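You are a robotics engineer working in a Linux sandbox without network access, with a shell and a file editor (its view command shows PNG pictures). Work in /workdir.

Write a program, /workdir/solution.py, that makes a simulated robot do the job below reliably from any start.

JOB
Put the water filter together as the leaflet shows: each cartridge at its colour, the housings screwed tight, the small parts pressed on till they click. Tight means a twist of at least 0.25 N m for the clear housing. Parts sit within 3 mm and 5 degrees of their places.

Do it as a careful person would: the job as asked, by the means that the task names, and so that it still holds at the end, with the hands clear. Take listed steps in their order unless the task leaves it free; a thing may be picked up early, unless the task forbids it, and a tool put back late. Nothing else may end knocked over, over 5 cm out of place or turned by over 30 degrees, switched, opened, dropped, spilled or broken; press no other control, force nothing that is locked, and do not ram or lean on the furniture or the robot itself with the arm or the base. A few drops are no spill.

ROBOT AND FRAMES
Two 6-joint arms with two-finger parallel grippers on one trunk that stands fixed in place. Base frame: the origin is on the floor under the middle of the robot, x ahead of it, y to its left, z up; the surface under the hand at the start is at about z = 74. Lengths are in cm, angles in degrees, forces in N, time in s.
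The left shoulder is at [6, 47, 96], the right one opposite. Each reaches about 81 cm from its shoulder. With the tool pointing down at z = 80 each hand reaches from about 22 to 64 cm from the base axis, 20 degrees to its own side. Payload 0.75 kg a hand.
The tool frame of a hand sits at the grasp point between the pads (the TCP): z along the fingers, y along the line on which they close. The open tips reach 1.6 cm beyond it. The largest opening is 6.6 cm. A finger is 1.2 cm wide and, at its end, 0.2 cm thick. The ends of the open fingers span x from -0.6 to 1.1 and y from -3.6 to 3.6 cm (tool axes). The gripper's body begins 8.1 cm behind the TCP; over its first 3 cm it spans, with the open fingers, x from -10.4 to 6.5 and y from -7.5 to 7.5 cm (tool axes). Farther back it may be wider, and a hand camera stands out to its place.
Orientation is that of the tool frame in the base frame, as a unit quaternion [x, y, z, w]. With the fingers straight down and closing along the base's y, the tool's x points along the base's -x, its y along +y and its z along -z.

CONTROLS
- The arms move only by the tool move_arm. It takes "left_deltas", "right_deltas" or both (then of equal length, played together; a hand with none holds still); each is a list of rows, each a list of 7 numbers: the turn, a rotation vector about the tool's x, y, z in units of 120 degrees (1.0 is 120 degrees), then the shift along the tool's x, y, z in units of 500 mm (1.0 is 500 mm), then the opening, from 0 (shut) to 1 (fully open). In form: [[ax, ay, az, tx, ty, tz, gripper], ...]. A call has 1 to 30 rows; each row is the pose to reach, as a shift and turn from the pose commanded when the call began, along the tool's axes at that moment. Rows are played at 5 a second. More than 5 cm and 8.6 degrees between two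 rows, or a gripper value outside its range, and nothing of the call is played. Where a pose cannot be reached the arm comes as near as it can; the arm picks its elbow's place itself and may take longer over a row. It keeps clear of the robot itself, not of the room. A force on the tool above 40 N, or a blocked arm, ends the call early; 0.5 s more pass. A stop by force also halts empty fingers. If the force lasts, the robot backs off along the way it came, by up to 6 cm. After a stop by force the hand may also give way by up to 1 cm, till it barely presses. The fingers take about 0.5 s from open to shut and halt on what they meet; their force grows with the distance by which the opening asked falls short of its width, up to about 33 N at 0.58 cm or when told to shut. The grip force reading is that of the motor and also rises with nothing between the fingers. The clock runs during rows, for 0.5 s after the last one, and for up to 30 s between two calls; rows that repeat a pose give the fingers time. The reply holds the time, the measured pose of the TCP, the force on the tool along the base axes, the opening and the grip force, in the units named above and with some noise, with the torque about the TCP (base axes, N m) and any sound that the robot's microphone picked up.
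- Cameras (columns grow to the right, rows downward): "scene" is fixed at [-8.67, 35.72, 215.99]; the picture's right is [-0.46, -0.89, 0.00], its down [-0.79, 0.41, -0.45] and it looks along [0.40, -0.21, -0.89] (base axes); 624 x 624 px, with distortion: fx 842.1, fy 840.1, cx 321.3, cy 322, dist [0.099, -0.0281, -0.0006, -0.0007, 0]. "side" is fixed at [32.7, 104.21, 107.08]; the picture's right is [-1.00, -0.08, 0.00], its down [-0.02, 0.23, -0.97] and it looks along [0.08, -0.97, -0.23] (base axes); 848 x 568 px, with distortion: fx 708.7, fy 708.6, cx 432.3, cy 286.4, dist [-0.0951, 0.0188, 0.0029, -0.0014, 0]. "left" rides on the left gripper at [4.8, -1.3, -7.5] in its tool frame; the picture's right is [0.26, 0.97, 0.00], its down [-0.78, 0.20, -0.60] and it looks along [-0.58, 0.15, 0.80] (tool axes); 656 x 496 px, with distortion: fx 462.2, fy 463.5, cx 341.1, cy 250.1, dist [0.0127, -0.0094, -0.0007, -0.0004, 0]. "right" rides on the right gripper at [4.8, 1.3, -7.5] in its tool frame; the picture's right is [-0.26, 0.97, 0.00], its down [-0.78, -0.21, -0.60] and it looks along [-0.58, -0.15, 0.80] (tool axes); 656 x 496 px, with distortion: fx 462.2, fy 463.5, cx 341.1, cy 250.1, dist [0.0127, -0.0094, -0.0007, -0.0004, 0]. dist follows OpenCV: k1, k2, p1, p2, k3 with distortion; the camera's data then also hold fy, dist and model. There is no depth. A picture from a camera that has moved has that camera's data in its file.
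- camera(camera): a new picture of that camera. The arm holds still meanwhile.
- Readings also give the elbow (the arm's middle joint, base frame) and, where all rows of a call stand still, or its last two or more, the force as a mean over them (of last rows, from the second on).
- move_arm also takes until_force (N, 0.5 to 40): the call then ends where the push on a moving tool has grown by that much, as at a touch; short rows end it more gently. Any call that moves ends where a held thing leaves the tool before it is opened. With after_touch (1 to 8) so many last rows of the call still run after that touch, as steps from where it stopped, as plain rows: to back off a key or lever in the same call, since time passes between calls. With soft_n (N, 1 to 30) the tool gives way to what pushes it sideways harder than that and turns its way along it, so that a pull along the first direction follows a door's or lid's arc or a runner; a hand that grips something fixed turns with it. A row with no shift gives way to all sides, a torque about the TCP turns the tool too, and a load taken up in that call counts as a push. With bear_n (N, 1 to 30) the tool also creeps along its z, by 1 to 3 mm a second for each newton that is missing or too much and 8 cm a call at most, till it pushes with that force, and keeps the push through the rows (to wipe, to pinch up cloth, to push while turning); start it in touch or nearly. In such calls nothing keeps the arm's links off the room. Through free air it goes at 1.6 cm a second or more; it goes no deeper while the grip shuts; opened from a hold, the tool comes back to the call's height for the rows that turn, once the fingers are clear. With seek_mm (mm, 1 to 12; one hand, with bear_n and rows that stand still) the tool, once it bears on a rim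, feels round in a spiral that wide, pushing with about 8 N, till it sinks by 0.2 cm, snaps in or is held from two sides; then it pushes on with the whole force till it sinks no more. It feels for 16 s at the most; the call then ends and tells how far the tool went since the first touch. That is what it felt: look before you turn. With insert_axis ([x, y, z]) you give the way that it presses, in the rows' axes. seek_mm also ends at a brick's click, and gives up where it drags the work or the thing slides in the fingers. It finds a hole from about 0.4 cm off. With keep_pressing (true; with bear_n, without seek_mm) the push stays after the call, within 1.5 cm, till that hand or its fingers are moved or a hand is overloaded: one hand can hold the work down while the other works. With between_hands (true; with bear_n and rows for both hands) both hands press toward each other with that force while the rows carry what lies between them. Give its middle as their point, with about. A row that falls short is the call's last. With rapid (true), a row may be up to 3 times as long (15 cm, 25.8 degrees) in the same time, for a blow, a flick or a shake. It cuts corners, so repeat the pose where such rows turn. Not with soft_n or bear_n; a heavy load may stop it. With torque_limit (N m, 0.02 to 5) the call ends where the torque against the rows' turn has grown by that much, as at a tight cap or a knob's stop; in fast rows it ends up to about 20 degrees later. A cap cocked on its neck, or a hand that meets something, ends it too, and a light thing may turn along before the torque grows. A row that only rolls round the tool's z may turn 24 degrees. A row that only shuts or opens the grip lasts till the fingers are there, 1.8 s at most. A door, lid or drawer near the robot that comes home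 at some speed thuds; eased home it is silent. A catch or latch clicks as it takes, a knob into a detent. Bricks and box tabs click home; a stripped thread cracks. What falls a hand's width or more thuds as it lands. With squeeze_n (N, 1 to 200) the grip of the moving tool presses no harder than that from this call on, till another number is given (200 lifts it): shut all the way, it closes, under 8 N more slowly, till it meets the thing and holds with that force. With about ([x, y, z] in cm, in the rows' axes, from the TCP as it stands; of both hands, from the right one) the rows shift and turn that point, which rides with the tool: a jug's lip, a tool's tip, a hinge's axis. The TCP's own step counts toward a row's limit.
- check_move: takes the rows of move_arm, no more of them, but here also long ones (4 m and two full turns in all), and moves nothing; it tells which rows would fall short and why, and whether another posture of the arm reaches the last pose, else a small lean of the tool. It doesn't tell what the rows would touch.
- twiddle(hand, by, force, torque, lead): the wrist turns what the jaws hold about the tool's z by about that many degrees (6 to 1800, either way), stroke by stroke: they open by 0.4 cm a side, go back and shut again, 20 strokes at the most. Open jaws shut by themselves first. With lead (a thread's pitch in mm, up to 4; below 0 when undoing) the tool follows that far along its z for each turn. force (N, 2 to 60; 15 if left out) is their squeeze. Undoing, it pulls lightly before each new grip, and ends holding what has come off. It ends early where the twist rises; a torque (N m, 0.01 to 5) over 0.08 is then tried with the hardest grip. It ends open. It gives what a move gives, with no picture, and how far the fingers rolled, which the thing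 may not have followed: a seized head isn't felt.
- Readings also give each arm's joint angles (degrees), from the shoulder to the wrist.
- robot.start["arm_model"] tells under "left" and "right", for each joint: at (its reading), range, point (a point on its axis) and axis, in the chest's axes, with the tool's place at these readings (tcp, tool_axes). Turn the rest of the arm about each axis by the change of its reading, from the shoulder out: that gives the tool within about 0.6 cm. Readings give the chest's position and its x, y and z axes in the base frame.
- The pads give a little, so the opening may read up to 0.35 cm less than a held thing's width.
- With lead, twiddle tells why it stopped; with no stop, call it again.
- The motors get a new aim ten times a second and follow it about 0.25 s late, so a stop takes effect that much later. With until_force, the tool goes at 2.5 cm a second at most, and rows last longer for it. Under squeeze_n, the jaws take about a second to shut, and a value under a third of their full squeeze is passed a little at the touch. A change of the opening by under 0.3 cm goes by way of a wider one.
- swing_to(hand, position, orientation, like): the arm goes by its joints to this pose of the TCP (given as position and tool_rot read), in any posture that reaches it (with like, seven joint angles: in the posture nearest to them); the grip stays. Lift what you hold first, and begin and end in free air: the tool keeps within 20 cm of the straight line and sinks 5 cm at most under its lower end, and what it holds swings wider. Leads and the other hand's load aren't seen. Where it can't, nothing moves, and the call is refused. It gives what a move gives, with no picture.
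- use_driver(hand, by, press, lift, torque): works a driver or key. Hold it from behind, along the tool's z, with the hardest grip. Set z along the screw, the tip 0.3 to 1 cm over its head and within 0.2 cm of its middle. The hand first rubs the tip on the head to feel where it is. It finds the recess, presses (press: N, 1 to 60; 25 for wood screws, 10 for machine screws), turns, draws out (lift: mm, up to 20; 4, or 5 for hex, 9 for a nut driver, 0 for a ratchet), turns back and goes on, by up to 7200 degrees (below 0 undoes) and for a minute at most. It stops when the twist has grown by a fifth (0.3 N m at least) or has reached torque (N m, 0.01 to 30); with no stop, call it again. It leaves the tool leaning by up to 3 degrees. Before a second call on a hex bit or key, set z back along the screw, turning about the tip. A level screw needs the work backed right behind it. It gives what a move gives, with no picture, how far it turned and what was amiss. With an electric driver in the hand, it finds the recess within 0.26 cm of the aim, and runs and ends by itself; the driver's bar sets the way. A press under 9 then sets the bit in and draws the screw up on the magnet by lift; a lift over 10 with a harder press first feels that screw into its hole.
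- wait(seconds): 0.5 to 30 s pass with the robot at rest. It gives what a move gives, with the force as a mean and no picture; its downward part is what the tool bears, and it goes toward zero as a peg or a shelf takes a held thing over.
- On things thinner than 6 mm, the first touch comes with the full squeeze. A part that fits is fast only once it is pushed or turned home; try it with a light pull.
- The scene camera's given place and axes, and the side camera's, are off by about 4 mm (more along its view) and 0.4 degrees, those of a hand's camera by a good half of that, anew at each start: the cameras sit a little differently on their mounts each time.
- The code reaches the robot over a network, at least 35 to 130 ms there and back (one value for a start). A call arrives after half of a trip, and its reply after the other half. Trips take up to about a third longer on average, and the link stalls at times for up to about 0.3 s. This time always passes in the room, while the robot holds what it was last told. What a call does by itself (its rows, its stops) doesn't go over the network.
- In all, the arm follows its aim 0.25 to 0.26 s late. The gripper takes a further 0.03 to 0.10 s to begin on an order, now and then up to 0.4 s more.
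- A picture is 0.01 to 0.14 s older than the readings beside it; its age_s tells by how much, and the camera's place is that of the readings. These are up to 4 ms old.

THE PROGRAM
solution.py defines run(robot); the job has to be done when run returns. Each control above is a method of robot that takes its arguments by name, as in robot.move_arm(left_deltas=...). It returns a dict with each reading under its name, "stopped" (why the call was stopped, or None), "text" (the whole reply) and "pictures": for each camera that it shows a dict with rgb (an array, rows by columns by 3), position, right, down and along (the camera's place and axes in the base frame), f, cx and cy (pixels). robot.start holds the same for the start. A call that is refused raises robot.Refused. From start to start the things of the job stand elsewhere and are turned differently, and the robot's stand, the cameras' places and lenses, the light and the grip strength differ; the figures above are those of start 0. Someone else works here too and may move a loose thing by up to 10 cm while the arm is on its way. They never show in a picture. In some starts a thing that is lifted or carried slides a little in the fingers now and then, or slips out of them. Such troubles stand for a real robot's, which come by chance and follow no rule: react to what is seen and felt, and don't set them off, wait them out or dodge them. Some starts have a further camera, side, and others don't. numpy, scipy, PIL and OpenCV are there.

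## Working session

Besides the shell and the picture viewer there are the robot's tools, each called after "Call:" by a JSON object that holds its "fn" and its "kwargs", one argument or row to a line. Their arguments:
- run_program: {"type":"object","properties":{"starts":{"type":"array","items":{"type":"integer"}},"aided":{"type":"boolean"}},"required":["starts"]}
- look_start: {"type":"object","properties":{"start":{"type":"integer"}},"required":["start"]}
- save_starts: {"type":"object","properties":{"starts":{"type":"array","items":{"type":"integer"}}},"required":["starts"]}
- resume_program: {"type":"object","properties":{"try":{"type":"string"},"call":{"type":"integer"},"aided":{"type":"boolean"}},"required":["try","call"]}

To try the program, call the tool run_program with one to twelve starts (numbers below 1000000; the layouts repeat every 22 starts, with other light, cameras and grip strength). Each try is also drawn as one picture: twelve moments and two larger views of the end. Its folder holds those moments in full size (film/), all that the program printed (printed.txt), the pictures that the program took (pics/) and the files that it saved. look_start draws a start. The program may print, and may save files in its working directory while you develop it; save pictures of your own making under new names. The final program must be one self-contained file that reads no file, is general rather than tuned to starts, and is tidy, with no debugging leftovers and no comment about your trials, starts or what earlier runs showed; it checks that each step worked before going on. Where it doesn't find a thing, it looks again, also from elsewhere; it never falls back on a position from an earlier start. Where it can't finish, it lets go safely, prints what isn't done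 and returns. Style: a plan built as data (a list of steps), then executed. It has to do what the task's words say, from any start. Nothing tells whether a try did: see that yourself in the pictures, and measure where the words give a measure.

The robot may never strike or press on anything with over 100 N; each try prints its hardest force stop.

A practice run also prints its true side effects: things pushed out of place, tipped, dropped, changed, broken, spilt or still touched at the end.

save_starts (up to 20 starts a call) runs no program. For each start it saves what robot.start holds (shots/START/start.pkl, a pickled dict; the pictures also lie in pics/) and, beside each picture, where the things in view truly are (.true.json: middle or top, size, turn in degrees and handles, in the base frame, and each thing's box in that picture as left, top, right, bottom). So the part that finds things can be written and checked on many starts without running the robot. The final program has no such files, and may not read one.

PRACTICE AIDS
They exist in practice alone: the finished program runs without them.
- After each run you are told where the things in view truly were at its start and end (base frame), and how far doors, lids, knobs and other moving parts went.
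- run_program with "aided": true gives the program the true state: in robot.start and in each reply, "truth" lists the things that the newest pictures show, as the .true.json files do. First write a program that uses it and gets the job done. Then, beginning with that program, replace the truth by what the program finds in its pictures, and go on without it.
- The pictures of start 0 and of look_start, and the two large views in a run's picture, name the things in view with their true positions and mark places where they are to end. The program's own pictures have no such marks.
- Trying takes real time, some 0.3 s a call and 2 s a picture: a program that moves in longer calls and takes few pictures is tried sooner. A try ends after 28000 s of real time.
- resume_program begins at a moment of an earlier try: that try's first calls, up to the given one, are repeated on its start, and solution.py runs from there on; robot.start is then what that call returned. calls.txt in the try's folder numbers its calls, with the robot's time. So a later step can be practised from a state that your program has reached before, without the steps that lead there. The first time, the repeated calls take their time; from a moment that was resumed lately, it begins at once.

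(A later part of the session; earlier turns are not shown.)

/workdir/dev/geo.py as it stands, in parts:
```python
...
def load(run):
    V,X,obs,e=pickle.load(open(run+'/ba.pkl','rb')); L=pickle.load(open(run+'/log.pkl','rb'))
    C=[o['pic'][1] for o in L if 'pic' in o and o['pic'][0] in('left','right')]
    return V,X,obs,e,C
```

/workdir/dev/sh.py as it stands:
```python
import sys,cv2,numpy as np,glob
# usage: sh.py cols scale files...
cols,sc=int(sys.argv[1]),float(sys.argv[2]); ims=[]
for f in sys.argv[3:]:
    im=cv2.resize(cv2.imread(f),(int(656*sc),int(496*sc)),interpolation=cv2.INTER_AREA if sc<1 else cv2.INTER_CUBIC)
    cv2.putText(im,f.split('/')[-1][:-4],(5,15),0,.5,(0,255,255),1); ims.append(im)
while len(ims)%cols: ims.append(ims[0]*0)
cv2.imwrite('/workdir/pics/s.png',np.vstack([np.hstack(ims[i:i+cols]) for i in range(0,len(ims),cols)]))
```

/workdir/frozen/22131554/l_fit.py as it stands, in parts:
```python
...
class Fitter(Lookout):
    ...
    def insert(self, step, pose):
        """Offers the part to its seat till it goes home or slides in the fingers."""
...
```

```bash
cd /workdir; cat runs/027_start1/log.txt | cut -c1-190 | head -330
```

```text
== checkpoint 468 t=620.7 real=0 ('end cap', 'blue', (-3.5, 2.5), 0) mem=92 cpu=0
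 468 pick blue end cap [49.32 22.03 74.13] left 1.70 41 230 0.46 True
 470 locate blue end cap [-0.17 -0.07 -0.02] [0.00 0.00 0.00] 0.67 0.77 1.00
 474 locate blue end cap [0.01 -0.01 -0.02] [0.00 -0.00 0.00] 0.82 0.76 1.00
 478 at grasp [0.05 0.09 -0.02] [0.23 -0.02 -0.06] [-4.80 1.50 1.80]
 479 closed 1.65 1.74 [0.04 0.11 -0.02] [0.21 0.03 -0.01]
 481 in hand [0.01 -0.00 0.03] [0.00 -0.00 -0.00] 0.56 1
 481 next stop 0.00 [59.30 2.36 84.57] True
 484 in hand [0.00 0.00 0.02] [0.00 -0.00 -0.00] 0.52 1
 489 offer [0.00 0.00 0.00] [0.02 -0.05 0.42] 0.85 [0.70 -0.30 1.60]
 491 press 6 [-0.04 0.03 0.05] [4.20 -3.90 11.60] 
 492 in hand [0.01 0.00 -0.02] [-0.00 -0.00 0.00] 0.59 1
 492 home? [-0.05 0.04 0.06] [0.00 -0.00 1.00]
 499 base [0.01 0.03 0.01] -0.05 0.76
 499 seated blue end cap [-0.02 -0.08 0.04] [-0.08 0.03 -0.00] 0.85 0.82
== checkpoint 499 t=664.5 real=55 ('end cap', 'blue', (5.0, 2.5), 0) mem=155 cpu=6
 499 pick blue end cap [30.95 3.98 74.13] right 1.70 34 140 0.19 True
 504 base [-0.04 0.05 0.02] -0.34 0.72
 506 locate blue end cap [-0.23 0.02 -0.02] [-0.00 0.00 0.00] 0.79 0.81 1.00
 510 locate blue end cap [0.05 0.07 -0.07] [0.00 -0.00 -0.00] 0.72 0.78 0.98
 514 at grasp [0.06 -0.01 0.02] [0.08 -0.18 0.16] [-2.50 -3.80 1.70]
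 515 closed 1.64 1.74 [0.05 -0.08 -0.07] [0.05 -0.35 -0.17]
 517 in hand [0.01 -0.00 -0.02] [-0.00 -0.00 0.00] 0.65 1
 517 next stop 0.00 [59.32 -6.04 84.59] True
 520 in hand [0.00 -0.00 -0.00] [-0.00 -0.00 0.00] 0.62 1
 525 offer [0.00 0.00 0.00] [0.08 -0.00 0.25] 0.85 [0.10 0.90 1.40]
 527 press 6 [0.00 -0.09 -0.01] [3.20 3.00 11.40] 
 528 in hand [0.01 -0.00 -0.02] [-0.00 -0.00 0.00] 0.57 1
 528 home? [-0.01 -0.10 0.01] [-0.00 0.00 1.00]
 535 base [0.02 -0.01 0.00] -0.06 0.66
 535 seated blue end cap [0.04 0.01 -0.03] [0.24 -0.21 0.00] 0.85 0.79
== checkpoint 535 t=716.7 real=117 ('end cap', 'blue', (-12.0, 2.5), 0) mem=155 cpu=11
 535 pick blue end cap [44.27 -10.18 74.13] left 1.70 34 300 0.11 True
 540 base [-0.03 -0.05 0.00] 0.33 0.74
 542 locate blue end cap [-0.13 0.06 -0.02] [0.00 0.00 0.00] 0.77 0.85 1.00
 543     weak chrome spout 0.55
 546 locate blue end cap [0.15 -0.18 -0.14] [0.00 -0.00 0.00] 0.76 0.78 1.00
 550 at grasp [-0.09 0.16 -0.18] [0.17 0.24 -0.05] [4.70 -6.70 -1.20]
 551 closed 1.66 1.74 [-0.00 0.20 -0.22] [0.25 0.16 0.38]
 553 in hand [-0.02 0.01 0.01] [-0.00 -0.00 0.00] 0.63 1
 553 next stop 0.00 [59.32 10.87 84.63] True
 556 in hand [0.01 0.00 -0.02] [-0.00 -0.00 0.00] 0.60 1
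 562 offer [0.00 0.00 0.00] [-0.04 -0.03 0.16] 0.85 [-0.40 -0.70 1.30]
 564 press 6 [-0.11 0.03 -0.01] [2.60 -0.70 10.80] 
 565 in hand [0.00 -0.00 -0.00] [-0.00 -0.00 0.00] 0.55 1
 565 home? [-0.11 0.02 -0.01] [0.01 -0.00 1.00]
 572 base [-0.01 0.00 0.01] 0.07 0.63
 572 seated blue end cap [-0.02 -0.19 0.02] [-0.18 -0.00 -0.00] 0.85 0.80
== checkpoint 572 t=764.4 real=171 ('housing', 'clear', (-3.5, 2.5), 0) mem=155 cpu=15
 572 pick clear housing [33.40 -19.10 74.13] left 8.00 48 310 1.00 True
 574 locate clear housing [-0.01 0.09 -0.08] [0.00 -0.00 -0.00] 0.59 0.63 1.00
 575     weak chrome spout 0.55
 578 locate clear housing [0.03 -0.04 -0.04] [0.00 -0.00 0.00] 0.57 0.47 0.49
 582 at grasp [-0.13 0.02 0.13] [-0.28 0.16 -0.35] [2.00 -7.50 -2.40]
 583 closed 5.47 5.56 [-0.03 0.03 0.13] [-0.33 0.33 0.02]
 585 in hand [0.08 -0.04 -0.27] [0.42 2.27 -0.50] 0.42 1
 585 next stop 0.21 [59.31 2.37 79.09] True
 587     weak chrome spout 0.55
 588 in hand [0.03 0.01 -0.07] [0.00 0.00 -0.00] 0.57 1
 594 offer [0.00 0.00 0.00] [0.01 0.07 7.14] 7.85 [-0.30 1.30 1.30]
 599 press 2 [0.08 -0.07 0.29] [0.50 0.10 6.30] 
 600 in hand [-0.03 0.04 -0.21] [-0.31 1.67 0.35] 0.64 1
 600 home? [-0.04 0.01 0.45] [0.03 -0.01 1.00]
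 603 in hand [0.01 0.01 -0.01] [0.00 0.00 -0.00] 0.59 1
 609 offer [0.08 0.00 0.00] [0.12 -0.02 7.39] 7.85 [0.90 -0.10 1.10]
 614 press 2 [0.09 0.05 0.38] [0.60 -0.20 9.70] 
 615 in hand [0.54 -0.02 -0.74] [-0.00 7.45 -0.03] 0.44 1
 615 home? [-0.78 0.35 0.40] [0.12 -0.04 0.99]
 620 in hand [-0.17 0.06 0.66] [-0.15 -5.72 0.22] 0.59 2
 620 next stop 0.28 [59.31 2.37 79.09] True
 623 in hand [0.14 -0.02 0.16] [-0.04 -0.82 0.05] 0.66 1
 629 offer [0.00 0.00 0.00] [0.07 0.12 7.10] 7.85 [0.10 0.20 0.70]
 634 press 2 [-0.01 0.01 -0.24] [2.00 -0.90 3.50] 
 635 in hand [-0.30 -0.01 -0.02] [0.01 -1.59 -0.03] 0.58 1
 635 home? [0.15 -0.06 0.02] [-0.03 0.01 1.00]
 638 turning range 5.05 left 8.00 41 (350 290)
 642 stroke True 60 [0.01 0.07 -0.18] [59.30 2.30 87.09] [-3.00 1.50 5.40] [-0.18 0.14 0.11] 5.51
 647 stroke True 59 [0.01 -0.03 -0.02] [59.32 2.32 87.03] [-2.70 0.70 5.60] [-0.18 0.26 0.09] 5.45
 652 stroke True 59 [0.01 -0.08 -0.01] [59.32 2.32 86.98] [-2.70 0.30 4.90] [-0.27 0.31 0.12] 5.44
 657 stroke True 59 [0.03 -0.04 0.01] [59.31 2.30 86.92] [-3.20 -0.10 5.50] [-0.09 0.25 0.12] 5.49
 662 stroke True 59 [0.03 -0.01 -0.02] [59.31 2.28 86.87] [-5.10 2.60 6.60] [-0.08 0.25 0.04] 5.45
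 667 stroke True 59 [-0.01 -0.01 -0.10] [59.32 2.27 86.82] [-1.50 -1.10 3.50] [-0.12 0.29 0.10] 5.44
 672 stroke True 59 [0.03 -0.06 -0.05] [59.31 2.25 86.76] [-1.10 -0.40 4.40] [-0.13 0.26 0.11] 5.51
 679 base [0.04 -0.09 0.01] -0.06 0.58
 679 seated clear housing [0.02 0.04 0.60] [0.19 0.17 0.00] 0.59 0.54
 679 turning range 5.10 left 8.00 41 (350 290)
 683 stroke True 59 [0.02 -0.17 -0.03] [59.35 2.25 86.69] [-4.60 1.90 0.40] [-0.11 0.16 0.11] 5.42
 688 stroke True 60 [0.04 -0.09 -0.02] [59.32 2.23 86.63] [-7.20 4.00 1.90] [-0.25 -0.02 0.12] 5.40
 693 stroke True 59 [0.03 -0.08 0.00] [59.32 2.22 86.58] [-5.90 3.40 0.80] [0.01 0.18 0.11] 5.52
 698 stroke True 59 [0.04 -0.08 -0.04] [59.32 2.20 86.53] [-6.80 3.20 0.90] [-0.07 0.13 0.11] 5.48
 703 stroke True 59 [0.02 -0.06 -0.04] [59.32 2.19 86.47] [-4.40 1.80 0.70] [0.07 0.13 0.08] 5.42
 708 stroke True 59 [0.04 -0.07 0.04] [59.32 2.19 86.42] [-6.10 4.30 2.10] [-0.04 0.15 0.11] 5.47
 713 stroke True 60 [0.03 -0.05 0.01] [59.33 2.18 86.36] [-4.90 2.10 2.20] [0.03 0.14 0.01] 5.51
 720 base [0.01 -0.09 0.01] -0.07 0.54
 720 seated clear housing [0.02 0.04 0.26] [0.27 0.24 0.00] 0.58 0.53
 720 turning range 5.13 left 8.00 41 (350 290)
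 724 stroke True 59 [0.03 -0.12 -0.01] [59.36 2.15 86.36] [-4.60 1.90 0.80] [-0.11 0.08 0.07] 5.44
 729 stroke True 59 [0.06 -0.12 -0.02] [59.35 2.15 86.30] [-2.30 0.70 0.30] [-0.06 0.09 0.04] 5.45
 734 stroke True 59 [0.08 -0.09 -0.00] [59.36 2.13 86.25] [-6.80 4.30 2.30] [-0.19 0.08 0.12] 5.51
 739 stroke True 59 [0.00 0.00 -0.08] [59.38 2.13 86.20] [-6.40 3.60 1.50] [-0.03 0.15 0.07] 5.49
   [744 t=1030.3] stopped in row 4 (left hand): the torque grew by the amount asked; the commanded pose is now the measured one
 744 stroke False 11 [-0.01 0.03 0.04] [59.38 2.12 86.14] [-0.70 2.90 -4.00] [-0.35 0.20 -0.64] 5.41
   [749 t=1035.5] stopped in row 2 (left hand): the torque grew by the amount asked; the commanded pose is now the measured one
 749 stroke False -1 [0.36 -0.07 0.01] [59.38 2.15 86.13] [-3.30 4.50 -0.70] [-0.39 0.08 -0.28] 5.47
 754 firm 11.30 [0.11 -0.20 0.31]
 761 base [-0.03 0.06 -0.01] 0.02 0.59
 761 seated clear housing [-0.00 0.02 0.06] [0.00 0.26 -0.00] 0.53 0.50
== checkpoint 761 t=1048.1 real=636 ('housing', 'clear', (5.0, 2.5), 0) mem=157 cpu=25
 761 pick clear housing [55.28 -33.28 74.13] right 8.00 41 280 0.47 True
 766 base [0.00 0.05 -0.02] -0.37 0.64
 768 locate clear housing [-0.04 -0.14 -0.01] [-0.00 -0.00 0.00] 0.69 0.75 1.00
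 772 locate clear housing [-0.05 0.03 0.05] [-0.00 -0.00 0.00] 0.56 0.42 0.48
 776 at grasp [0.08 -0.03 0.10] [-0.15 -0.39 -0.14] [-0.60 -0.30 0.70]
 777 closed 5.50 5.56 [0.07 0.00 0.10] [-0.05 -0.31 -0.09]
 779 in hand [0.01 0.08 0.07] [-0.53 -0.06 0.46] 0.47 1
 779 next stop 0.00 [59.25 -6.23 79.07] True
 782 in hand [0.01 -0.01 -0.02] [0.00 -0.00 -0.00] 0.48 1
 788 offer [0.00 0.00 0.00] [0.05 0.13 7.33] 7.85 [0.90 1.10 1.10]
 792 press 2 [0.10 0.06 -0.07] [4.40 4.00 5.10] 
 793 in hand [0.06 -0.01 -0.00] [0.00 -0.00 -0.00] 0.47 1
 793 home? [0.06 0.02 -0.11] [0.00 -0.01 1.00]
 796 turning range 3.74 right 8.00 41 (80 0)
 800 stroke True 79 [0.12 -0.02 0.13] [59.31 -6.24 87.07] [1.40 -1.50 7.30] [-0.28 -0.20 0.13] 5.47
 805 stroke True 79 [-0.02 0.01 0.14] [59.32 -6.25 87.00] [-1.00 -2.70 8.40] [-0.25 -0.14 0.12] 5.48
 810 stroke True 80 [0.05 0.02 0.10] [59.34 -6.25 86.93] [-1.40 -3.90 9.40] [-0.22 -0.20 0.11] 5.50
 815 stroke True 79 [0.03 0.03 0.17] [59.32 -6.23 86.86] [-2.20 -3.30 8.90] [-0.44 -0.28 0.11] 5.40
 820 stroke True 79 [-0.00 0.02 0.12] [59.32 -6.21 86.78] [-0.90 -3.20 8.40] [-0.24 -0.16 0.14] 5.50
 827 base [0.03 0.02 0.02] -0.04 0.61
 827 seated clear housing [-0.00 0.00 0.59] [-0.10 0.06 -0.00] 0.58 0.45
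 827 turning range 3.74 right 8.00 41 (80 0)
 831 stroke True 79 [0.12 0.04 0.17] [59.33 -6.22 86.68] [-0.10 -1.90 4.00] [-0.25 0.06 0.10] 5.41
 836 stroke True 79 [-0.02 0.04 0.14] [59.33 -6.19 86.61] [-2.70 -3.80 4.20] [-0.16 0.09 0.09] 5.53
 841 stroke True 79 [0.09 0.03 0.11] [59.33 -6.17 86.54] [-3.20 -3.50 4.00] [-0.16 -0.04 0.12] 5.46
 846 stroke True 79 [0.05 0.00 0.21] [59.32 -6.15 86.47] [-3.20 -4.10 3.90] [-0.14 -0.05 0.10] 5.49
 851 stroke True 79 [0.02 0.04 0.16] [59.33 -6.16 86.39] [-5.90 -5.60 4.20] [-0.15 -0.14 0.11] 5.50
 858 base [0.08 0.06 0.01] -0.07 0.48
 858 seated clear housing [-0.03 -0.03 0.24] [0.02 -0.00 0.00] 0.59 0.42
 858 turning range 3.77 right 8.00 41 (80 0)
 862 stroke True 79 [0.07 0.05 0.14] [59.35 -6.15 86.34] [-3.90 -4.30 4.80] [-0.17 -0.22 0.14] 5.40
 867 stroke True 79 [0.10 0.04 0.14] [59.33 -6.12 86.27] [-2.50 -4.00 3.40] [-0.22 -0.16 0.10] 5.50
 872 stroke True 79 [0.05 0.01 0.21] [59.35 -6.10 86.19] [-2.80 -2.90 5.60] [-0.26 0.01 0.06] 5.45
   [877 t=1265.9] stopped in row 9 (right hand): the torque grew by the amount asked; the commanded pose is now the measured one
 877 stroke False 41 [0.11 0.14 0.25] [59.34 -6.09 86.12] [0.10 -0.50 -3.10] [-0.24 -0.18 -0.46] 5.45
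   [882 t=1272.4] stopped in row 2 (right hand): the torque grew by the amount asked; the commanded pose is now the measured one
 882 stroke False -1 [0.01 0.43 1.75] [59.34 -6.07 86.08] [-3.80 -0.40 -3.10] [0.01 -0.29 -0.45] 5.44
 887 firm 8.63 [0.05 0.26 0.76]
 894 base [-0.03 0.07 -0.00] -0.27 0.49
 894 seated clear housing [-0.02 -0.02 0.05] [0.12 -0.02 0.00] 0.55 0.47
== checkpoint 894 t=1287.5 real=1059 ('housing', 'clear', (-12.0, 2.5), 0) mem=157 cpu=34
 894 pick clear housing [76.27 -31.87 74.13] right 8.00 48 0 6.21 False
 896 locate clear housing [-0.25 -0.08 0.01] [-0.00 -0.00 0.00] 0.60 0.64 1.00
 900 locate clear housing [-0.02 -0.00 0.03] [0.00 0.00 -0.00] 0.53 0.37 0.28
 904 at grasp [-0.21 0.13 -0.31] [-0.17 0.33 -0.31] [1.90 0.50 0.00]
 905 closed 5.42 5.56 [-0.15 0.05 -0.19] [0.26 0.36 -0.53]
 907 in hand [-0.25 -0.05 -0.21] [0.15 -0.27 -0.16] 0.53 1
 907 next stop 5.34 [30.50 5.50 74.13] False
 910     weak chrome spout 0.54
 911 in hand [-0.02 -0.02 0.03] [-0.00 -0.00 0.00] 0.70 1
 914 set down [0.87 -1.57 0.35] [-0.10 -2.80 12.90]
 917 pick clear housing [31.37 3.93 74.13] left 8.00 34 270 0.15 True
 922 base [0.00 -0.06 -0.02] 0.25 0.59
 924 locate clear housing [-0.19 -0.84 -0.03] [0.00 -0.00 -0.00] 0.67 0.74 1.00
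 925     weak chrome spout 0.54
 928 locate clear housing [0.03 -0.01 -0.03] [0.00 -0.00 0.00] 0.58 0.54 0.62
 932 at grasp [-0.07 0.06 -0.00] [0.07 -0.30 0.09] [1.00 -2.60 -1.10]
 933 closed 5.40 5.56 [-0.10 0.09 -0.06] [0.14 -0.09 0.17]
 935 in hand [0.00 0.01 0.04] [0.00 0.00 -0.00] 0.48 1
 935 next stop 0.00 [59.58 10.86 79.07] True
 937     weak chrome spout 0.54
 938 in hand [-0.01 -0.00 0.01] [0.00 -0.00 -0.00] 0.50 1
 944 offer [0.00 0.00 0.00] [0.06 -0.05 7.34] 7.85 [0.10 0.00 1.60]
 948 press 2 [-0.04 0.00 -0.08] [1.10 -1.30 6.00] 
 949 in hand [0.04 0.01 -0.03] [0.00 0.00 -0.00] 0.30 1
 949 home? [-0.08 0.04 -0.07] [0.00 -0.00 1.00]
 952 turning range 3.03 left 8.00 34 (370 280)
 956 stroke True 89 [-0.11 -0.17 -0.12] [59.58 10.88 87.07] [0.20 -3.00 3.90] [-0.14 0.38 0.10] 5.45
 961 stroke True 89 [-0.05 0.01 -0.09] [59.49 10.87 86.99] [-1.30 -1.00 5.10] [-0.16 0.40 0.13] 5.45
 966 stroke True 89 [-0.01 -0.01 -0.14] [59.46 10.86 86.91] [-0.90 -1.70 4.50] [-0.18 0.30 0.10] 5.43
 971 stroke True 89 [-0.02 0.06 -0.14] [59.46 10.86 86.83] [-0.70 -1.70 4.70] [0.02 0.28 0.10] 5.45
 976 stroke True 89 [-0.05 0.12 -0.12] [59.45 10.87 86.74] [-0.90 -0.90 6.10] [0.00 0.53 0.12] 5.46
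 983 base [-0.03 0.01 0.02] -0.07 0.55
 983 seated clear housing [-0.02 -0.10 0.58] [0.10 0.21 0.00] 0.56 0.55
 983 turning range 3.24 left 8.00 34 (370 280)
 987 stroke True 89 [-0.12 -0.11 -0.07] [59.57 10.89 86.67] [-2.90 0.20 0.70] [-0.16 0.09 0.12] 5.47
 992 stroke True 89 [-0.05 -0.05 -0.05] [59.48 10.88 86.58] [-0.70 -0.20 0.40] [-0.18 0.00 0.09] 5.47
 997 stroke True 89 [-0.03 0.09 -0.06] [59.45 10.88 86.50] [-3.60 0.40 1.10] [-0.02 0.16 0.10] 5.45
1002 stroke True 89 [-0.03 0.11 -0.10] [59.44 10.87 86.42] [-4.50 1.00 0.60] [-0.07 0.10 0.10] 5.47
1007 stroke True 89 [0.00 0.05 -0.10] [59.44 10.88 86.34] [-3.60 0.50 2.40] [0.02 0.18 0.10] 5.49
1014 base [0.03 -0.00 0.02] 0.19 0.55
1014 seated clear housing [-0.02 -0.08 0.23] [0.30 0.20 0.00] 0.55 0.54
1014 turning range 3.32 left 8.00 34 (360 280)
1018 stroke True 79 [-0.11 -0.13 -0.14] [59.56 10.88 86.33] [-3.90 -0.30 0.40] [-0.12 0.11 0.07] 5.47
1023 stroke True 79 [-0.04 -0.03 -0.06] [59.49 10.88 86.26] [-3.50 0.40 0.90] [-0.03 0.20 0.09] 5.44
   [1028 t=1537.5] stopped in row 7 (left hand): the torque grew by the amount asked; the commanded pose is now the measured one
1028 stroke False 28 [-0.07 0.05 -0.02] [59.46 10.88 86.19] [1.80 -0.60 -3.50] [-0.21 0.01 -0.13] 5.48
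   [1033 t=1543.5] stopped in row 3 (left hand): the torque grew by the amount asked; the commanded pose is now the measured one
1033 stroke False 4 [0.25 -0.00 -0.33] [59.46 10.88 86.16] [-0.90 2.90 -4.80] [-0.33 -0.11 -0.18] 5.47
1038 firm 9.46 [0.15 -0.02 0.51]
1045 base [-0.13 0.05 -0.00] 0.25 0.50
1045 seated clear housing [-0.03 -0.09 0.04] [0.14 0.21 0.00] 0.56 0.56
== checkpoint 1045 t=1558.8 real=1649 ('drain cap', 'yellow', (0.8, -4.8), 0) mem=157 cpu=46
1045 pick yellow drain cap [47.40 -23.48 74.13] right 1.30 26 140 0.08 True
1050 base [-0.05 0.06 0.02] -0.02 0.62
1052 locate yellow drain cap [-0.14 -0.07 0.01] [0.00 -0.00 -0.00] 0.69 0.82 1.00
1056 locate yellow drain cap [0.05 0.03 0.02] [0.00 -0.00 -0.00] 0.65 0.74 1.00
1060 at grasp [0.06 0.21 -0.02] [0.58 0.11 0.07] [-4.00 -1.20 2.30]
1061 closed 1.87 1.94 [0.05 0.16 -0.03] [0.43 0.06 0.19]
1063 in hand [0.10 0.01 0.02] [-0.00 -0.00 0.00] 0.64 1
1063 next stop 0.02 [51.93 -1.75 77.72] True
1065     weak chrome spout 0.54
1066 in hand [0.01 0.00 -0.01] [-0.00 -0.00 0.00] 0.61 1
1072 offer [0.00 0.00 0.00] [0.06 0.03 0.52] 1.10 [-0.70 0.60 1.50]
1074 press 5 [-0.04 -0.02 0.11] [0.10 -1.00 8.80] 
   [1075 t=1606.5] heard: snap
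1075 press 9 [-0.02 0.00 -0.00] [2.80 1.40 10.30] snap
   [1076 t=1607.2] heard: pop
1082 base [-0.01 -0.00 0.01] 0.00 0.61
1082 seated yellow drain cap [-0.00 -0.02 0.14] [-0.00 -0.00 0.00] 0.67 0.77
== checkpoint 1082 t=1614.1 real=1746 ('elbow', 'green', (-15.0, -4.6), 180) mem=157 cpu=50
1082 pick green elbow [32.70 -5.98 74.13] left 1.80 34 320 2.06 True
1087 base [0.06 -0.04 -0.04] 0.21 0.53
1091 locate green elbow [-0.08 -0.19 -0.09] [0.00 -0.00 0.28] 0.71 0.74 1.00
1095 locate green elbow [-0.01 0.00 0.02] [0.00 -0.00 0.18] 0.72 0.66 1.00
1099 at grasp [-0.18 -0.05 0.05] [-0.07 0.17 -0.17] [1.00 -1.50 -2.30]
1100 closed 2.29 2.34 [-0.17 -0.05 0.02] [-0.05 0.17 -0.15]
1102 in hand [-0.10 0.01 0.08] [0.00 0.00 0.01] 0.49 1
1102 next stop 0.21 [52.26 14.00 77.69] True
1105     weak chrome spout 0.55
1106 in hand [0.03 0.01 -0.02] [-0.35 0.68 -0.11] 0.60 1
1112 offer [0.00 0.00 0.00] [-0.04 0.05 0.30] 1.10 [2.10 -1.90 1.30]
   [1114 t=1667.6] heard: snap
1114 press 5 [-0.05 -0.00 -0.02] [1.60 -0.20 13.10] snap
   [1115 t=1668.5] heard: pop
1121 base [-0.00 0.00 -0.02] -0.09 0.58
1121 seated green elbow [0.02 -0.07 0.15] [-0.00 -0.00 0.00] 0.71 0.69
== checkpoint 1121 t=1677.6 real=1847 ('knob', 'black', (13.5, -4.0), 0) mem=160 cpu=58
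1121 pick black knob [56.87 -25.07 74.13] right 1.50 26 40 0.04 True
1126 base [-0.04 0.01 0.02] -0.11 0.62
1128 locate black knob [-0.03 -0.25 0.01] [-0.00 0.00 -0.00] 0.63 0.58 1.00
1132 locate black knob [0.00 -0.01 0.02] [-0.00 0.00 -0.00] 0.61 0.44 1.00
1136 at grasp [-0.12 -0.08 0.04] [0.02 0.04 -0.04] [3.60 1.00 -2.20]
1137 closed 2.87 2.92 [-0.05 -0.10 -0.01] [0.05 -0.09 -0.42]
1139 in hand [0.02 0.00 -0.00] [0.00 -0.00 -0.00] 0.49 1
1139 next stop 0.00 [52.62 -14.48 77.69] True
1142 in hand [0.00 0.00 -0.00] [0.00 -0.00 -0.00] 0.48 1
1148 offer [0.00 0.00 0.00] [0.16 0.10 1.11] 1.10 [-4.60 -2.50 7.60]
1151 in hand [0.01 -0.00 -0.00] [0.00 -0.00 -0.00] 0.48 1
1153 offer [0.08 0.00 0.00] [0.37 0.11 1.22] 1.10 [-2.30 -2.40 8.50]
1156 in hand [-0.00 -0.00 0.00] [0.00 -0.00 -0.00] 0.49 1
1162 offer [-0.07 0.07 0.00] [-0.00 0.01 0.53] 1.10 [0.50 0.70 1.70]
1164 press 5 [-0.00 -0.02 0.12] [2.40 1.40 8.70] 
   [1165 t=1733.1] heard: snap
1165 press 9 [0.02 -0.01 0.04] [9.30 5.50 10.50] snap
   [1166 t=1733.9] heard: pop
1172 base [0.03 0.04 0.03] -0.20 0.63
1172 seated black knob [0.03 -0.02 0.19] [0.00 0.00 -0.00] 0.58 0.69
== checkpoint 1172 t=1741.2 real=1972 ('spout', 'chrome', (13.5, 3.0), 0) mem=160 cpu=62
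1172 pick chrome spout [47.40 -37.65 74.13] right 9.00 41 100 2.67 True
1176 locate chrome spout [-0.39 0.22 0.04] [0.00 0.00 -3.94] 0.54 0.29 1.00
1181 locate chrome spout [-0.01 0.02 -0.12] [0.00 -0.00 -0.22] 0.50 0.34 0.44
1184 at grasp [-0.15 -0.03 -0.02] [-0.12 0.51 -0.07] [0.80 -0.10 1.10]
1185 closed 0.78 0.84 [-0.11 -0.02 0.01] [-0.15 0.31 -0.21]
1189 in hand [0.33 0.07 -0.88] [-0.08 3.81 -0.02] 0.57 2
1189 next stop 0.23 [59.60 -14.51 77.71] True
1192 in hand [0.03 0.02 0.06] [-0.02 0.00 -0.02] 0.46 1
1194 offer [0.00 0.00 0.00] [0.44 0.09 1.49] 1.10 [-0.70 -0.80 9.70]
1197 in hand [-0.04 -0.01 -0.06] [0.07 -0.00 0.07] 0.56 1
1203 offer [0.08 0.00 0.00] [0.73 0.07 1.49] 1.10 [-0.20 -0.70 8.00]
1208 in hand [-0.00 -0.06 -0.06] [0.12 0.92 -0.41] 0.63 2
1212 offer [-0.07 0.07 0.00] [0.11 -0.02 0.54] 1.10 [0.60 0.20 1.90]
   [1213 t=1800.8] heard: snap
1214 press 5 [0.03 0.08 0.35] [-0.30 0.70 11.00] 
1215 press 9 [-0.05 0.16 0.34] [5.80 2.20 13.50] 
1216 press 13 [-0.22 0.23 0.26] [10.40 5.10 15.50] 
1217 press 18 [-1.15 0.23 -1.07] [6.10 3.90 16.20] 
   [1218 t=1807.7] stopped in row 4 (right hand): the held thing left the tool; the commanded pose is now the measured one
1218 press 24 [-3.45 -0.44 -4.38] [-1.20 -1.60 4.30] 
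1219 TROUBLE the chrome spout has left the hand
1224 found chrome spout 0.28 ([93.43 58.25 76.07] [-1.00 0.00 -0.07] 90.00)
1224 pick chrome spout [93.43 58.25 76.07] left 1.90 0 0 inf True
1224 TROUBLE no hand can bring the chrome spout there
1229 pick chrome spout [93.43 58.25 76.07] left 1.90 0 0 inf True
1229 TROUBLE no hand can bring the chrome spout there
1234 pick chrome spout [93.43 58.25 76.07] left 1.90 0 0 inf True
1234 TROUBLE no hand can bring the chrome spout there
1239 pick chrome spout [93.43 58.25 76.07] left 1.90 0 0 inf True
1239 TROUBLE no hand can bring the chrome spout there
1244 pick chrome spout [93.43 58.25 76.07] left 1.90 0 0 inf True
1244 TROUBLE no hand can bring the chrome spout there
1249 pick chrome spout [93.43 58.25 76.07] left 1.90 0 0 inf True
1249 TROUBLE no hand can bring the chrome spout there
1254 pick chrome spout [93.43 58.25 76.07] left 1.90 0 0 inf True
1254 TROUBLE no hand can bring the chrome spout there
Traceback (most recent call last):
  File "/workdir/dev/live.py", line 46, in go
    persist(f,functools.partial(f.fit,step))
    ~~~~~~~^^^^^^^^^^^^^^^^^^^^^^^^^^^^^^^^^
  File "/workdir/dev/live.py", line 31, in persist
    return _persist(f,action,tries)
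  File "/workdir/frozen/22131554/m_job.py", line 37, in persist
    raise Trouble("it failed too often")
all.Trouble: it failed too often

== end t=1913.9 real=2326
```

```bash
cd /workdir; r=runs/027_start1; python dev/sh.py 4 0.7 $r/v0585_held.jpg $r/v0600_held.jpg $r/v0615_held.jpg $r/v0635_held.jpg $r/v0911_held.jpg $r/v0949_held.jpg $r/v1181_locate.jpg $r/v1189_held.jpg $r/v1192_held.jpg $r/v1208_held.jpg $r/v1142_held.jpg $r/v1172_seated.jpg
cat > dev/calls.py <<'E'
import sys; sys.path.insert(0,'/workdir/dev')
from all import *
import glob
run,first,a,b=sys.argv[1],*map(int,sys.argv[2:5])
f=open(glob.glob(f'/workdir/runs/{run}*/calls.pkl')[0],'rb'); n=first
while True:
    try: name,kw,o=pickle.load(f)
    except EOFError: break
    if a<=n<=b and name=='move_arm':
        h=[k for k in kw if 'deltas' in k][0].split('_')[0]; rows=np.array(kw[h+'_deltas']); R=Rotation.from_quat(o[h+'_tool_rot']).as_matrix()
        print(n,o['time_s'],h,len(rows),'last row',R@rows[-1,3:6]*50,(R@rows[-1,:3]*120).round(1),round(rows[-1,6],2),'pos',np.array(o[h+'_position']),'F',np.array(o[h+'_contact_force']),'q',np.array(o[h+'_joint angles']).round(0),o.get('heard',''),(o['stopped'] or '')[:40],*[l[:150] for l in o['text'].split('\n') if 'joints allow' in l])
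    n+=1
E
python dev/calls.py 027 468 908 917;  python dev/calls.py 027 468 876 888; python dev/calls.py 027 468 1072 1078;  python dev/calls.py 027 468 1112 1117
```

```text
908 1313.0 right 30 last row [  5.84 -49.97  19.93] [-12.   10.5 135.4] 0.0 pos [34.76  1.55 99.5 ] F [-4.5 -5.1 -1.9] q [ 46.  47.   0.  38.  42.  96. -90.]   right joints allow a turn about the tool's z of: [260.0, -80.0]
909 1315.2 right 8 last row [ -4.27   2.35 -14.35] [-0.3 -0.1  2.1] 0.0 pos [29.97  4.34 85.67] F [1.  0.7 0.9] q [  52.   50.    0.   59.   43.   76. -105.]   right joints allow a turn about the tool's z of: [280.0, -70.0]
912 1317.2 right 5 last row [ 0.5  -0.04 -3.53] [ 0.5 -0.3  0.1] 0.0 pos [30.61  4.22 82.16] F [-2.9 -3.9  3.7] q [  51.   54.    0.   58.   43.   74. -107.]   right joints allow a turn about the tool's z of: [280.0, -60.0]
913 1319.2 right 7 last row [-0.3   0.07 -0.59] [-0.1  0.1  0.5] 0.0 pos [30.83  4.14 82.03] F [-2.7 -6.6  6. ] q [  51.   54.    0.   58.   44.   74. -108.]   right joints allow a turn about the tool's z of: [280.0, -60.0]
914 1320.5 right 4 last row [ 0.12 -0.58 -0.83] [-1.4 -0.5  0.1] 0.0 pos [30.83  4.12 82.01] F [-0.1 -2.8 12.9] q [  51.   54.    0.   58.   44.   74. -108.]   right joints allow a turn about the tool's z of: [280.0, -60.0]
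915 1321.4 right 1 last row [ 0.68 -0.68  1.93] [-0.4 -1.9 -0.8] 0.0 pos [30.83  3.42 82.11] F [2.9 5.4 3.1] q [  51.   53.    0.   60.   42.   73. -108.]   right joints allow a turn about the tool's z of: [280.0, -60.0]
916 1322.3 right 1 last row [0. 0. 0.] [0. 0. 0.] 1.0 pos [31.05  3.1  81.92] F [ 0.5  0.7 -0.8] q [  51.   53.    0.   60.   40.   73. -107.]   right joints allow a turn about the tool's z of: [280.0, -60.0]
917 1323.9 right 5 last row [ 2.53 -2.38  4.08] [-2.1 -2.8 -0.7] 1.0 pos [33.57  0.17 84.71] F [ 0.3  0.8 -1.7] q [  48.   49.    0.   62.   36.   77. -105.]   right joints allow a turn about the tool's z of: [280.0, -70.0]
876 1263.2 right 1 last row [0. 0. 0.] [0. 0. 0.] 0.0 pos [59.17 -5.72 86.42] F [-7.6 -4.9  3.5] q [ 30.  58.   0.  42.  34.  57. -67.]   right joints allow a turn about the tool's z of: [240.0, -100.0]
877 1265.9 right 15 last row [0.11 1.41 0.34] [  5.6  -0.3 -77.8] 0.0 pos [59.03 -5.29 87.13] F [ 0.1 -0.5 -3.1] q [38. 46.  0. 64.  0. 27. -6.]  stopped in row 9 (right hand): the torqu right joints allow a turn about the tool's z of: [180.0, -160.0]
878 1266.6 right 1 last row [ 0.53 -0.08  2.14] [ 1.6 -1.7 -0.2] 0.0 pos [59.03 -5.32 87.13] F [ 4.8  5.1 -4.2] q [38. 46.  0. 64.  1. 27. -8.]   right joints allow a turn about the tool's z of: [180.0, -160.0]
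879 1267.6 right 1 last row [0. 0. 0.] [0. 0. 0.] 1.0 pos [59.26 -5.38 87.98] F [ 4.8  2.8 -0.4] q [38. 46.  0. 64.  2. 27. -9.]   right joints allow a turn about the tool's z of: [180.0, -160.0]
880 1270.0 right 9 last row [ 0.72 -0.52 -1.7 ] [-4.6  1.2 38.9] 1.0 pos [59.6  -5.81 87.92] F [-7.4 -2.3 -0.6] q [ 29.  57.   0.  41.  35.  57. -68.]   right joints allow a turn about the tool's z of: [240.0, -100.0]
881 1271.4 right 1 last row [0. 0. 0.] [0. 0. 0.] 0.0 pos [59.16 -5.54 87.83] F [-13.9  -7.6   1.8] q [ 30.  57.   0.  40.  34.  58. -69.]   right joints allow a turn about the tool's z of: [240.0, -100.0]
882 1272.4 right 15 last row [-0.8   1.16  0.28] [  5.5  -0.1 -77.8] 0.0 pos [59.14 -5.46 87.88] F [-3.8 -0.4 -3.1] q [ 30.  56.   0.  42.  34.  56. -68.]  stopped in row 2 (right hand): the torqu right joints allow a turn about the tool's z of: [240.0, -100.0]
883 1273.1 right 1 last row [ 0.62 -0.11  2.27] [ 1.5 -2.1 -0.4] 0.0 pos [59.13 -5.46 87.89] F [ 0.   1.6 -9.7] q [ 30.  56.   0.  42.  34.  56. -68.]   right joints allow a turn about the tool's z of: [240.0, -100.0]
884 1274.1 right 1 last row [0. 0. 0.] [0. 0. 0.] 1.0 pos [59.44 -5.66 88.21] F [ 1.  -0.2 -1.6] q [ 30.  56.   0.  42.  35.  56. -69.]   right joints allow a turn about the tool's z of: [240.0, -100.0]
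885 1275.0 right 2 last row [-0.35 -0.44 -3.01] [-1.7  2.7 -0.4] 1.0 pos [59.48 -5.67 87.97] F [-1.2  0.5  1. ] q [ 30.  56.   0.  42.  35.  56. -69.]   right joints allow a turn about the tool's z of: [240.0, -100.0]
886 1276.5 right 1 last row [0. 0. 0.] [0. 0. 0.] 0.0 pos [59.14 -5.55 87.77] F [-2.  -2.   7.5] q [ 30.  57.   0.  42.  35.  57. -69.]   right joints allow a turn about the tool's z of: [240.0, -100.0]
887 1277.8 right 4 last row [-0.06 -0.1   1.6 ] [  1.3  -1.9 -11.3] 0.0 pos [59.15 -5.08 87.92] F [16.2 11.7 -2.1] q [ 32.  51.   0.  53.  32.  44. -62.]   right joints allow a turn about the tool's z of: [230.0, -110.0]
888 1278.7 right 1 last row [0.09 0.83 1.41] [ 1.2 -3.5  3.1] 0.0 pos [59.1  -5.   87.97] F [-0.6  0.4 -7.5] q [ 32.  51.   0.  53.  32.  43. -64.]   right joints allow a turn about the tool's z of: [240.0, -110.0]
1072 1602.5 right 7 last row [-0.11 -0.14 -1.67] [-0.3  0.1  0.1] 0.0 pos [51.77 -1.12 80.85] F [-0.7  0.6  1.5] q [ 48.  54.   0.  56. -14.  45.  21.]   right joints allow a turn about the tool's z of: [150.0, -190.0]
1073 1603.8 right 4 last row [-0.02 -0.04 -0.41] [-0.   0.1 -0. ] 0.0 pos [51.73 -1.13 80.48] F [0.4 0.3 2.1] q [ 48.  54.   0.  56. -14.  44.  22.]   right joints allow a turn about the tool's z of: [150.0, -190.0]
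1074 1605.2 right 4 last row [-0.56 -0.45 -1.23] [-1.1  1.7 -0.3] 0.0 pos [51.67 -1.18 80.44] F [ 0.1 -1.   8.8] q [ 48.  54.   0.  56. -14.  45.  22.]   right joints allow a turn about the tool's z of: [150.0, -190.0]
1075 1606.5 right 4 last row [-0.4  -0.31 -0.96] [-0.7  1.3 -0.3] 0.0 pos [51.72 -1.17 80.32] F [ 2.8  1.4 10.3] q [ 48.  55.   0.  55. -13.  45.  21.] snap  right joints allow a turn about the tool's z of: [150.0, -190.0]
1076 1607.2 right 1 last row [1.06 0.93 3.46] [ 2.6 -3.2  0.5] 0.0 pos [51.74 -1.17 80.5 ] F [-2.8 -3.6  0.9] q [ 48.  55.   0.  55. -13.  46.  21.] pop  right joints allow a turn about the tool's z of: [150.0, -190.0]
1077 1608.2 right 1 last row [0. 0. 0.] [0. 0. 0.] 0.48 pos [51.85 -1.15 80.58] F [1.1 1.4 0. ] q [ 48.  55.   0.  55. -13.  46.  22.]   right joints allow a turn about the tool's z of: [150.0, -190.0]
1078 1609.9 right 6 last row [-1.5  -0.72  4.6 ] [ 0.3 -0.5 -0.2] 0.48 pos [50.47 -1.92 84.21] F [ 4.3  3.9 -1.9] q [ 48.  48.   0.  60. -14.  47.  22.]   right joints allow a turn about the tool's z of: [150.0, -190.0]
1112 1665.1 left 7 last row [-0.28  0.55 -3.13] [1.3 1.3 0.2] 0.0 pos [52.04 13.1  80.3 ] F [ 2.1 -1.9  1.3] q [ 47.  58.   0.  51. -34.  77. 106.]   left joints allow a turn about the tool's z of: [280.0, -60.0]
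1113 1666.3 left 3 last row [-0.01 -0.02 -0.34] [ 0. -0. -0.] 0.0 pos [52.02 13.12 80.11] F [-1.3  0.7  1. ] q [ 47.  58.   0.  51. -34.  76. 106.]   left joints allow a turn about the tool's z of: [280.0, -60.0]
1114 1667.6 left 4 last row [-0.97 -0.3  -1.29] [-1.5  2.7  0.9] 0.0 pos [52.05 13.09 80.  ] F [ 1.6 -0.2 13.1] q [ 47.  58.   0.  51. -33.  76. 107.] snap  left joints allow a turn about the tool's z of: [280.0, -60.0]
1115 1668.5 left 1 last row [1.09 0.02 2.38] [-0.2 -2.7 -0.4] 0.0 pos [52.06 13.09 80.13] F [-4.3  3.9  0.9] q [ 47.  58.   0.  51. -33.  76. 106.] pop  left joints allow a turn about the tool's z of: [280.0, -60.0]
1116 1669.4 left 1 last row [0. 0. 0.] [0. 0. 0.] 0.54 pos [52.16 13.05 80.25] F [ 1.7 -2.7  0. ] q [ 47.  58.   0.  50. -33.  76. 106.]   left joints allow a turn about the tool's z of: [280.0, -60.0]
1117 1671.0 left 5 last row [-1.23 -2.13  4.62] [-1.1 -0.7 -0. ] 0.54 pos [50.8  11.31 83.6 ] F [ 1.8 -2.1 -2.2] q [ 49.  57.   0.  47. -32.  82. 106.]   left joints allow a turn about the tool's z of: [280.0, -70.0]
```

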